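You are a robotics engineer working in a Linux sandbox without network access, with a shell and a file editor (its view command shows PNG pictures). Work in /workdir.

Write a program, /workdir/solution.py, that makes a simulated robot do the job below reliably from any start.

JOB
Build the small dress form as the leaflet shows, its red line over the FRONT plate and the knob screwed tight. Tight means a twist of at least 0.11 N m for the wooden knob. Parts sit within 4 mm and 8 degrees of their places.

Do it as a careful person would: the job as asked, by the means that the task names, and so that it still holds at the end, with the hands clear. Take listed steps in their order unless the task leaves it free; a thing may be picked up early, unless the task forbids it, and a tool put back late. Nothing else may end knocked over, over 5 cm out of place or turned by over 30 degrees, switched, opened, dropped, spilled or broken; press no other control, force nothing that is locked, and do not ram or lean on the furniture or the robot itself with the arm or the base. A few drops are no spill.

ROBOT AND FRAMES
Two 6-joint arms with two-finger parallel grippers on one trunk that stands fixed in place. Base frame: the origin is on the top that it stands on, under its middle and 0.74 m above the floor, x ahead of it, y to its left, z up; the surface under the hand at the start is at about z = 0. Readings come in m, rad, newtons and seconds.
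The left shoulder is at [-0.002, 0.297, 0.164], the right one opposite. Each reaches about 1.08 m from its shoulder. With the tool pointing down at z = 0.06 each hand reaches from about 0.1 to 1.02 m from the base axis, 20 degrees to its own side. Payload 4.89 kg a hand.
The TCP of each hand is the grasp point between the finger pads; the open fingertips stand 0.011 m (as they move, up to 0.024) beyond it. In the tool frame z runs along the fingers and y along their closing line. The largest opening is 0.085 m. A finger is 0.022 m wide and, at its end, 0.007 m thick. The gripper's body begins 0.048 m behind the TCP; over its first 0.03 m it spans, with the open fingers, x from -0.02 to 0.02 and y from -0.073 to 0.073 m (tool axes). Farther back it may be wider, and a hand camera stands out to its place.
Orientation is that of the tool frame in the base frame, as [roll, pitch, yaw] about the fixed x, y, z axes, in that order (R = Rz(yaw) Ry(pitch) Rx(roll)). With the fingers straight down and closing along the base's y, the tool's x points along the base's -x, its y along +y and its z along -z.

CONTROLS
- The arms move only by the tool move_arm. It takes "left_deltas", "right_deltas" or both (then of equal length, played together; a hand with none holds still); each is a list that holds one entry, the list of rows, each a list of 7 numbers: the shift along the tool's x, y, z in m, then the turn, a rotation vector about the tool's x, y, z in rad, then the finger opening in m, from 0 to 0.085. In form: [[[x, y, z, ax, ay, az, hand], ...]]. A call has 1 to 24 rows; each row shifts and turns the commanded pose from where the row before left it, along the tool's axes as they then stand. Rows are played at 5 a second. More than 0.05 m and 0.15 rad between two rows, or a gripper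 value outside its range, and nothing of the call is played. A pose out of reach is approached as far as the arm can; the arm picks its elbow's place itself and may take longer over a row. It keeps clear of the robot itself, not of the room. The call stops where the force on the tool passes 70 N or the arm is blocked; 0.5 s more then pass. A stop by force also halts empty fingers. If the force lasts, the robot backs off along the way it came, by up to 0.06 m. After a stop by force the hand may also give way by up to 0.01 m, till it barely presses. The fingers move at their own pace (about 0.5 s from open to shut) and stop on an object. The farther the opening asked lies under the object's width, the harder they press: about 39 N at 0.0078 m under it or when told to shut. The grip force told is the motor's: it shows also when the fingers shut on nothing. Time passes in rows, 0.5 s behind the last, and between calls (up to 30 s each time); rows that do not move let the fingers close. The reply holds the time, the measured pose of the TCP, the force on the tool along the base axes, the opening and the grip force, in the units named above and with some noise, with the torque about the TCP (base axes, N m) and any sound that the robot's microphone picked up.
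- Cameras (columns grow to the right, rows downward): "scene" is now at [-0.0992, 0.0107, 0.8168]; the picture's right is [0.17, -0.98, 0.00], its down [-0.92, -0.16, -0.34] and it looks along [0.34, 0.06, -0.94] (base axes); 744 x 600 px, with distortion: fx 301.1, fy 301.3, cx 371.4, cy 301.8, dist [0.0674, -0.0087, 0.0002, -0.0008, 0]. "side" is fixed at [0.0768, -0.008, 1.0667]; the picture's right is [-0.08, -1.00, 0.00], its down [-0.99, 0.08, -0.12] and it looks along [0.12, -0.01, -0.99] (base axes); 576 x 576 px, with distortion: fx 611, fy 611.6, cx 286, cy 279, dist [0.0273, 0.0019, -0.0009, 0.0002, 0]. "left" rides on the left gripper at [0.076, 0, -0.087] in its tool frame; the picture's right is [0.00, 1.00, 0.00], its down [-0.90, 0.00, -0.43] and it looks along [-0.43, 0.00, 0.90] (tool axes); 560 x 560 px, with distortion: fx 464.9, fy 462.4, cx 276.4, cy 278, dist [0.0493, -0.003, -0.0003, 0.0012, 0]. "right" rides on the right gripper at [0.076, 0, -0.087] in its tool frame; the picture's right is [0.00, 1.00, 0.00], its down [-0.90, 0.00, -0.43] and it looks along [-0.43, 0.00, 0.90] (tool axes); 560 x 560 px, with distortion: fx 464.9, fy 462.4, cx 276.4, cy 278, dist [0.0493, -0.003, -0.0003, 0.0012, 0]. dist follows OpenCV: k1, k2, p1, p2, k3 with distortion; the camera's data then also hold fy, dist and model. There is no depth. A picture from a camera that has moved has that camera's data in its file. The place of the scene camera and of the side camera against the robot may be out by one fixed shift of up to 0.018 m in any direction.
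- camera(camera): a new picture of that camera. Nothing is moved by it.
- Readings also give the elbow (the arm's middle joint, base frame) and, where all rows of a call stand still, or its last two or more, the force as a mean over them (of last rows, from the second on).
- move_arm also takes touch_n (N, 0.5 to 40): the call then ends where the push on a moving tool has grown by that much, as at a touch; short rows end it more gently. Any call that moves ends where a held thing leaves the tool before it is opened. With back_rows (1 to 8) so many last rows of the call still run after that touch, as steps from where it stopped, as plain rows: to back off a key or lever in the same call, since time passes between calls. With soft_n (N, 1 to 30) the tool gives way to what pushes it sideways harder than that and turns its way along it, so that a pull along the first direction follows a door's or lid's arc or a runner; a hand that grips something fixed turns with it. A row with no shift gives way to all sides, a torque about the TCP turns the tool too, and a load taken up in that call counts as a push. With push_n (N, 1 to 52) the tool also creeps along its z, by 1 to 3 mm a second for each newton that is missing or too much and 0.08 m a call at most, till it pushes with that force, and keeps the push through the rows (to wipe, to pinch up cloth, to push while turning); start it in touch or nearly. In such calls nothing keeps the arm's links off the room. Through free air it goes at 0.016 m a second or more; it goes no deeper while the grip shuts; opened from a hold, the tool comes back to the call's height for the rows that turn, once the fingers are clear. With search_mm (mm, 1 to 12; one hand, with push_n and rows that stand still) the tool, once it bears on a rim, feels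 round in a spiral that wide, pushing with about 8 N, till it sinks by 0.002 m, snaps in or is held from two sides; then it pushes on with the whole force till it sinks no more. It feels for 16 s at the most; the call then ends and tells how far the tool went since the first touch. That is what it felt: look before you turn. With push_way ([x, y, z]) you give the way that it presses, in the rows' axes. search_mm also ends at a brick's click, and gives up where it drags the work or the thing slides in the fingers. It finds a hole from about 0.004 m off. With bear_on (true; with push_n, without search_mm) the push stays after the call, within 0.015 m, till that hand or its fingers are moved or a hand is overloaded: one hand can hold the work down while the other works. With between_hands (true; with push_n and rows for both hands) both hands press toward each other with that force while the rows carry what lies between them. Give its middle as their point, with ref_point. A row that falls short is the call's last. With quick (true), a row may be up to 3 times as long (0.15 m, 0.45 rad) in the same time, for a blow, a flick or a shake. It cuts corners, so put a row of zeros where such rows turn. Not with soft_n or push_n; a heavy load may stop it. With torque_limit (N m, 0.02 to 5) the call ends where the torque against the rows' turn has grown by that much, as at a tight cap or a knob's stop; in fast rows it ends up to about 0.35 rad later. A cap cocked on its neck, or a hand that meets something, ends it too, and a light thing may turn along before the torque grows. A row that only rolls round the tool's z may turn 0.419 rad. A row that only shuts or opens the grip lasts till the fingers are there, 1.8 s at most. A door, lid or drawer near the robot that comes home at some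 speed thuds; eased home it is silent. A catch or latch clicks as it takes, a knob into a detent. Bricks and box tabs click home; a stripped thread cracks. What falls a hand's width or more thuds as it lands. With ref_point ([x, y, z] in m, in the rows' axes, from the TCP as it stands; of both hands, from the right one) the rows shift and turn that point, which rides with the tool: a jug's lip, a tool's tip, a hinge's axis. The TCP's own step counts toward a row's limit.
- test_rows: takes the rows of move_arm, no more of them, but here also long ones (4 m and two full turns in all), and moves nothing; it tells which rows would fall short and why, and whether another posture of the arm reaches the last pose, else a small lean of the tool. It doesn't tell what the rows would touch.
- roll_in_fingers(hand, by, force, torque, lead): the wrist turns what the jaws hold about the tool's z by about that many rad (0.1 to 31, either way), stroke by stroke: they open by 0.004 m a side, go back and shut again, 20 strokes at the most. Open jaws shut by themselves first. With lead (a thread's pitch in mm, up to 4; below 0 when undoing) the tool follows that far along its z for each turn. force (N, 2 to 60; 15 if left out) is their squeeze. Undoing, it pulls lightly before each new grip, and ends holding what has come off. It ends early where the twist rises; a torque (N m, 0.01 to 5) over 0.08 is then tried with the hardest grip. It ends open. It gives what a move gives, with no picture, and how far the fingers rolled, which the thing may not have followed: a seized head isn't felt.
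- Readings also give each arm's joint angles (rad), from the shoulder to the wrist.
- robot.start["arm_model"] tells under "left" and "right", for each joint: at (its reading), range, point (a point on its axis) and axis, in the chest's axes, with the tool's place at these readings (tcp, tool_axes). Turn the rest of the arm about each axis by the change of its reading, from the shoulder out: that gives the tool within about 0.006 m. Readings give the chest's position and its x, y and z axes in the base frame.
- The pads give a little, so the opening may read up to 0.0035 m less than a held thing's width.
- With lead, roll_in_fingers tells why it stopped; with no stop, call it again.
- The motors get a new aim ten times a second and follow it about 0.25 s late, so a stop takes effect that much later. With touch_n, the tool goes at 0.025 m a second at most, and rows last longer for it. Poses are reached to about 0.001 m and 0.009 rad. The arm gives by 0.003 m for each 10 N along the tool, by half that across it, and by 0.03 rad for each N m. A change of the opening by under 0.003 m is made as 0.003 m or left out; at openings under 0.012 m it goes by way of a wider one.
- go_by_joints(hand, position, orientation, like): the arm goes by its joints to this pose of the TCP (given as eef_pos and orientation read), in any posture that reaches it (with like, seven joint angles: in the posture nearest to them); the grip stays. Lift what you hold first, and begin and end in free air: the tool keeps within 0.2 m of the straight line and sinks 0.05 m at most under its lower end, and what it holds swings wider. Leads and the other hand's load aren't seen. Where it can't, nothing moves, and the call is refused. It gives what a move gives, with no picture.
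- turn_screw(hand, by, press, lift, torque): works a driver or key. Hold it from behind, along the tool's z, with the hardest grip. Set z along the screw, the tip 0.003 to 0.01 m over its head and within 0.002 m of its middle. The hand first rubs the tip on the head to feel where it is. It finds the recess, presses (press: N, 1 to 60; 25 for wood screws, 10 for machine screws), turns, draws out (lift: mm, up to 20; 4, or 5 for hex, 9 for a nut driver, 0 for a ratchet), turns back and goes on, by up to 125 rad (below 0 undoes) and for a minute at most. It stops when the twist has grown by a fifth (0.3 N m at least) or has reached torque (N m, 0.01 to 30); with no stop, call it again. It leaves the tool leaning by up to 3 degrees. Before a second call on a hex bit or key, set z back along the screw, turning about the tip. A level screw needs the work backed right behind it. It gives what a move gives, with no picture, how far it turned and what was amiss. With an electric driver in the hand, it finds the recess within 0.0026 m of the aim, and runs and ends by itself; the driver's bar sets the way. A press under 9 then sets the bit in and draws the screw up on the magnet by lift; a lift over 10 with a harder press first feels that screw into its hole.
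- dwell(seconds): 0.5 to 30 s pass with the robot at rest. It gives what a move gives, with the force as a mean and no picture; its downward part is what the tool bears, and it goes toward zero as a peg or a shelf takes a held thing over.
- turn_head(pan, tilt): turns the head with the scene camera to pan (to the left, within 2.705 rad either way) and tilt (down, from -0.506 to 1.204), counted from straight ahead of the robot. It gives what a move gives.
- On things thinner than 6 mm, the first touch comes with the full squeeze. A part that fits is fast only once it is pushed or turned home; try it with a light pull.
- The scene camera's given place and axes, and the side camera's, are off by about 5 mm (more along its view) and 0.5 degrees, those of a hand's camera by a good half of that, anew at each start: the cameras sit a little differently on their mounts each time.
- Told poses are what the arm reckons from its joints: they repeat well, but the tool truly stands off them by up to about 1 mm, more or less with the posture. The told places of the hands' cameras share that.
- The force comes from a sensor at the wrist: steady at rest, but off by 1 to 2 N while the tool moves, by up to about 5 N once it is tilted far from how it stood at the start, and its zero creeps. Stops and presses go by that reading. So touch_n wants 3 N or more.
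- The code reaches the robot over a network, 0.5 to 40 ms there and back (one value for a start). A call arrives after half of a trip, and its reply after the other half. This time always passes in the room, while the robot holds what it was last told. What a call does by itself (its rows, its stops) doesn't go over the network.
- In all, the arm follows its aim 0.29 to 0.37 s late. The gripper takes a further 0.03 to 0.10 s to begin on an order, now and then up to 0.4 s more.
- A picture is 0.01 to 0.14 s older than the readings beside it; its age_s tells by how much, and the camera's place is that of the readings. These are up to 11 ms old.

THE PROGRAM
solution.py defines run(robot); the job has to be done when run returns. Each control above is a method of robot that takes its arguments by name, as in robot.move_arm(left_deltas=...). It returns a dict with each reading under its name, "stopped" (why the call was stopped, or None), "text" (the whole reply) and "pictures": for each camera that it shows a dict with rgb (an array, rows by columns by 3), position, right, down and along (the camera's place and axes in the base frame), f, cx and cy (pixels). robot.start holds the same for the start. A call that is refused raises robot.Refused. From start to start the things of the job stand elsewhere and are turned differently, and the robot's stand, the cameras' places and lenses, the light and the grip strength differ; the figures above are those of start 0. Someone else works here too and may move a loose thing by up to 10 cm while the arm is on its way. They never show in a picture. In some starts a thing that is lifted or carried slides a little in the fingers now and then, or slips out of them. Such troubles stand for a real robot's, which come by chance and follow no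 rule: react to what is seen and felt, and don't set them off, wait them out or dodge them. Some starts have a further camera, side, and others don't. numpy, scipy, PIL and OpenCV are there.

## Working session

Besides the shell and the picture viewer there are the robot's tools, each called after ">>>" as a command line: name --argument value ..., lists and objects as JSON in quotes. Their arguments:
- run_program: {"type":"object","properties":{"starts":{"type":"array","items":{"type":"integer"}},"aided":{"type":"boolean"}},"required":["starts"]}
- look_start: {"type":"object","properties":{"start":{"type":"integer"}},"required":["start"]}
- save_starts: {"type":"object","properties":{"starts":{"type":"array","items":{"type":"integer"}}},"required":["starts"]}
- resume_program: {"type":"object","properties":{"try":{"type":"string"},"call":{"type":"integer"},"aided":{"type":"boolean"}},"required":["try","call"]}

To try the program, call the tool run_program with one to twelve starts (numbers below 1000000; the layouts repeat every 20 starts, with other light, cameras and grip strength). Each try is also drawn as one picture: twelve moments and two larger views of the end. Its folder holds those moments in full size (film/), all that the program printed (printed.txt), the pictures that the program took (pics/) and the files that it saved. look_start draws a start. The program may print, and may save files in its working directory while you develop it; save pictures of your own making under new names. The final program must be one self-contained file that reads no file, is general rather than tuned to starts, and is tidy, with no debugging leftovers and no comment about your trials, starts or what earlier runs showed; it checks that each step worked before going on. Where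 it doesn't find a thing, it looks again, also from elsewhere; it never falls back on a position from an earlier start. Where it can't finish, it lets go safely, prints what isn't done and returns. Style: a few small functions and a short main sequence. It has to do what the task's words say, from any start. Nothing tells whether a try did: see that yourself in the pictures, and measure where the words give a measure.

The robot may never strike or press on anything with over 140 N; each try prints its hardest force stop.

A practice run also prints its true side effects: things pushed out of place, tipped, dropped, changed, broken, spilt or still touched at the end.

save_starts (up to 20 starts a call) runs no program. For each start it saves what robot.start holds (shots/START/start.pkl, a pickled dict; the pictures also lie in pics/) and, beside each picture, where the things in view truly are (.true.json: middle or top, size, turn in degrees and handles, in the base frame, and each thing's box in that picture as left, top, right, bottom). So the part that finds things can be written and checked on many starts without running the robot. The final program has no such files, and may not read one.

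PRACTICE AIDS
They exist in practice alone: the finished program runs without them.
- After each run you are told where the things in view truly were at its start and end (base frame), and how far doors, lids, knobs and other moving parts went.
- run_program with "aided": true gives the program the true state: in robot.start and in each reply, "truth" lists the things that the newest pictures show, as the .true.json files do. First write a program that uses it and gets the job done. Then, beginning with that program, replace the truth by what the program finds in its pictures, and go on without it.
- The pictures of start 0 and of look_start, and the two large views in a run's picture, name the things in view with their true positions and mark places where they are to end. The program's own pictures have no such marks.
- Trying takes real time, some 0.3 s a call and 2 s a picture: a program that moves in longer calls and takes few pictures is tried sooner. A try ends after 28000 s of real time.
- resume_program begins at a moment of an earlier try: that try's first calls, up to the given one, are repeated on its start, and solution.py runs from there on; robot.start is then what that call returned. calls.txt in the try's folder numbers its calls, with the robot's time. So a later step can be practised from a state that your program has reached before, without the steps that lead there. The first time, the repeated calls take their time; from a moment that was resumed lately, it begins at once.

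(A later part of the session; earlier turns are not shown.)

View /tmp/m296.jpg

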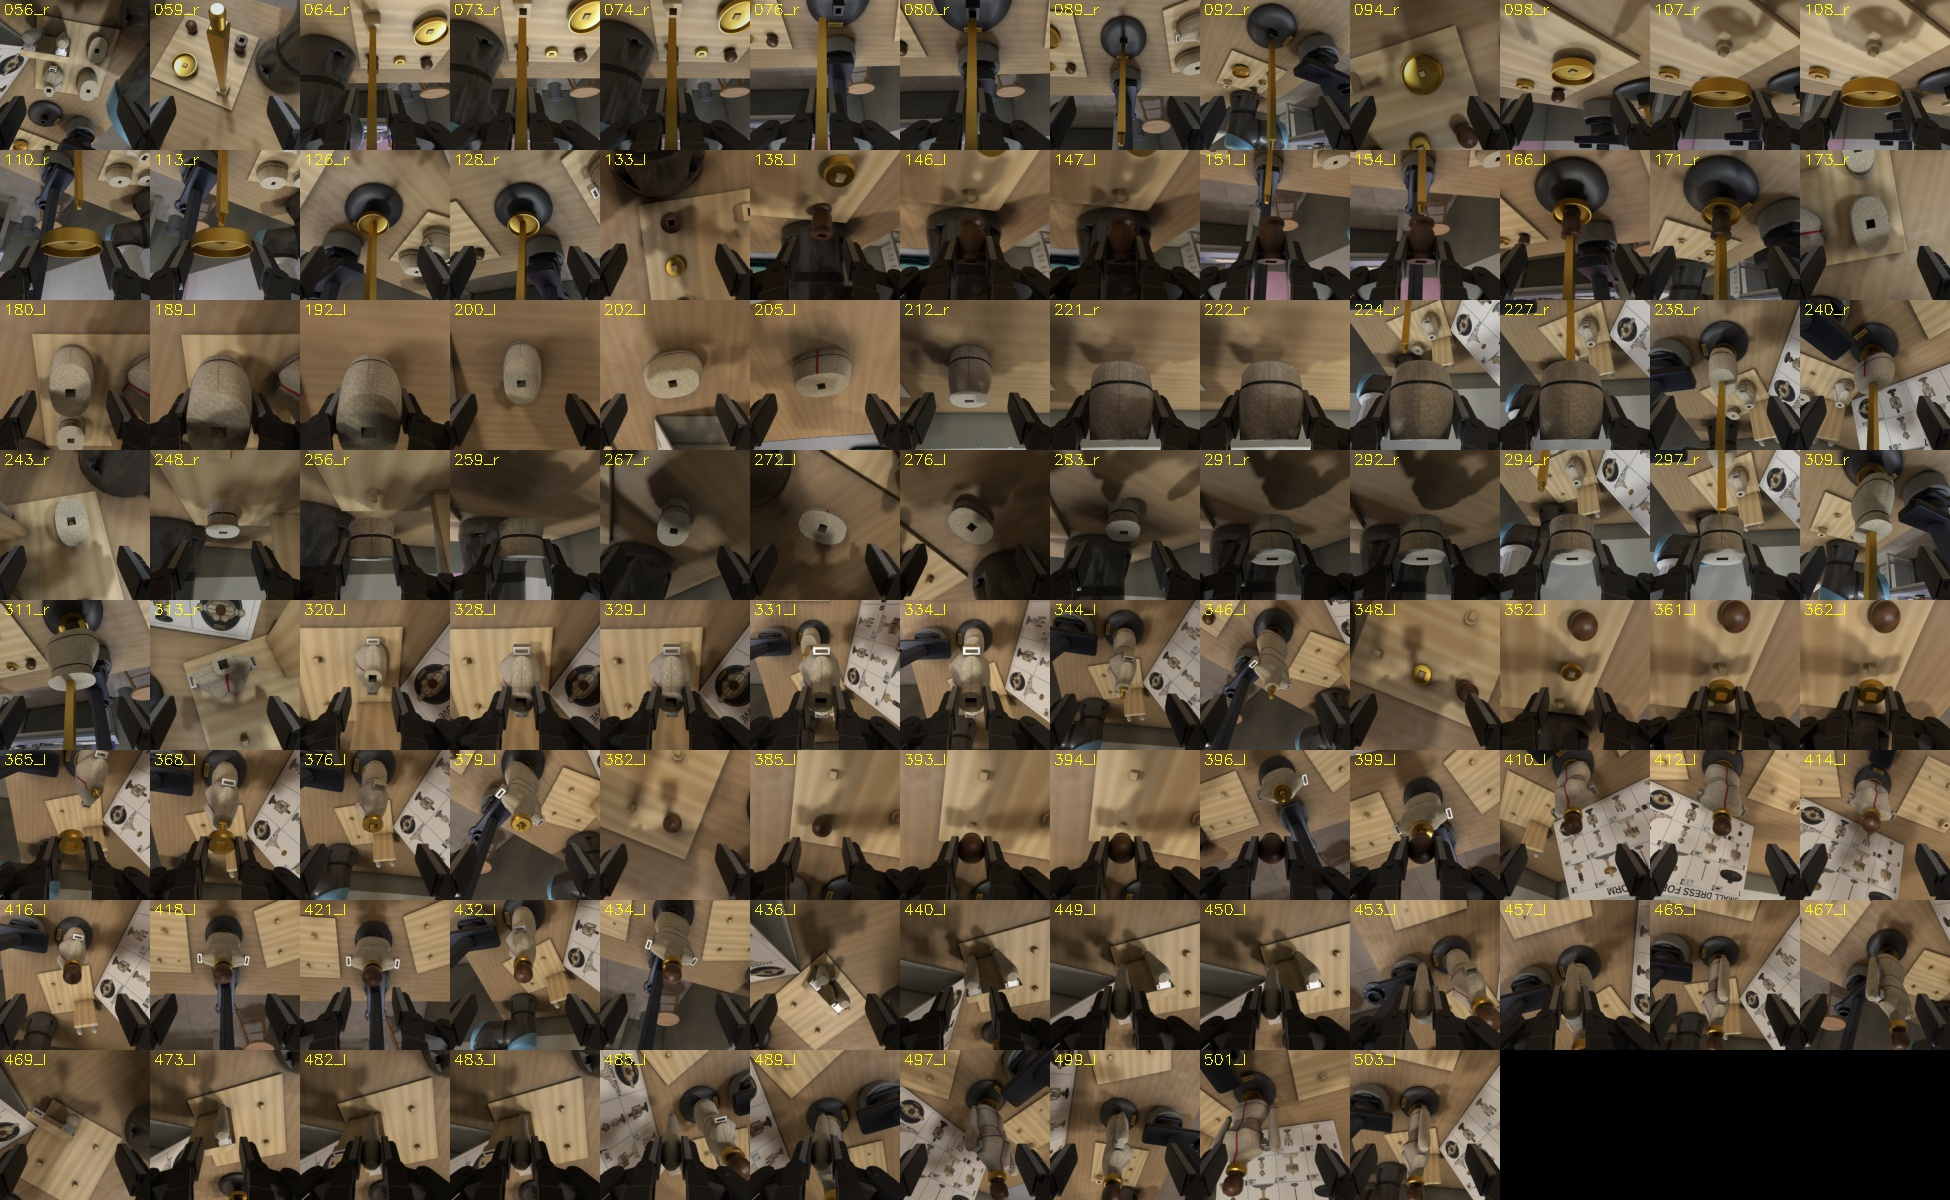

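View /tmp/m291.jpg

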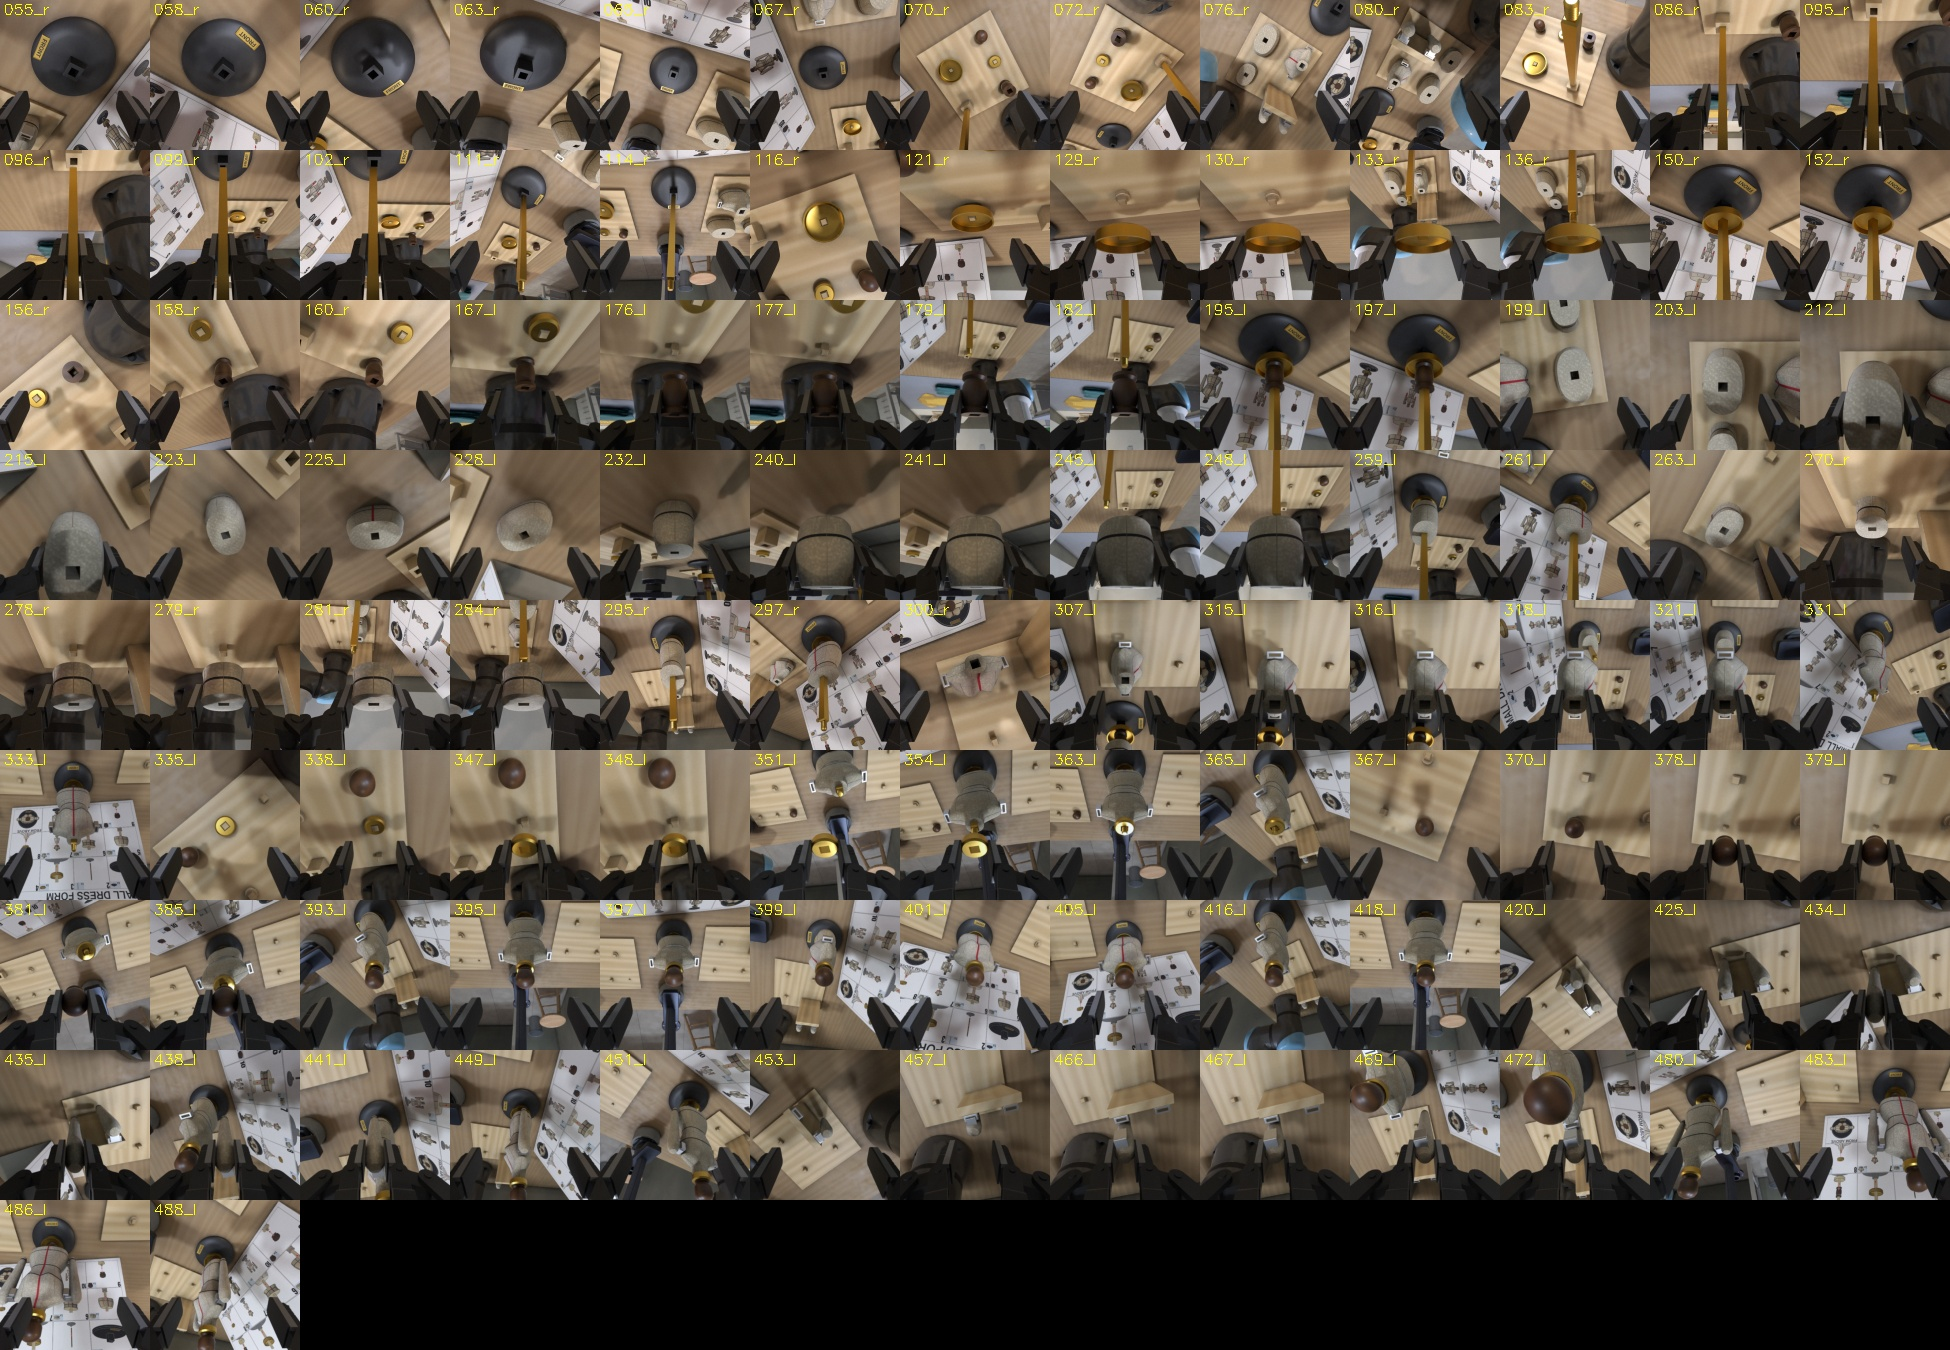

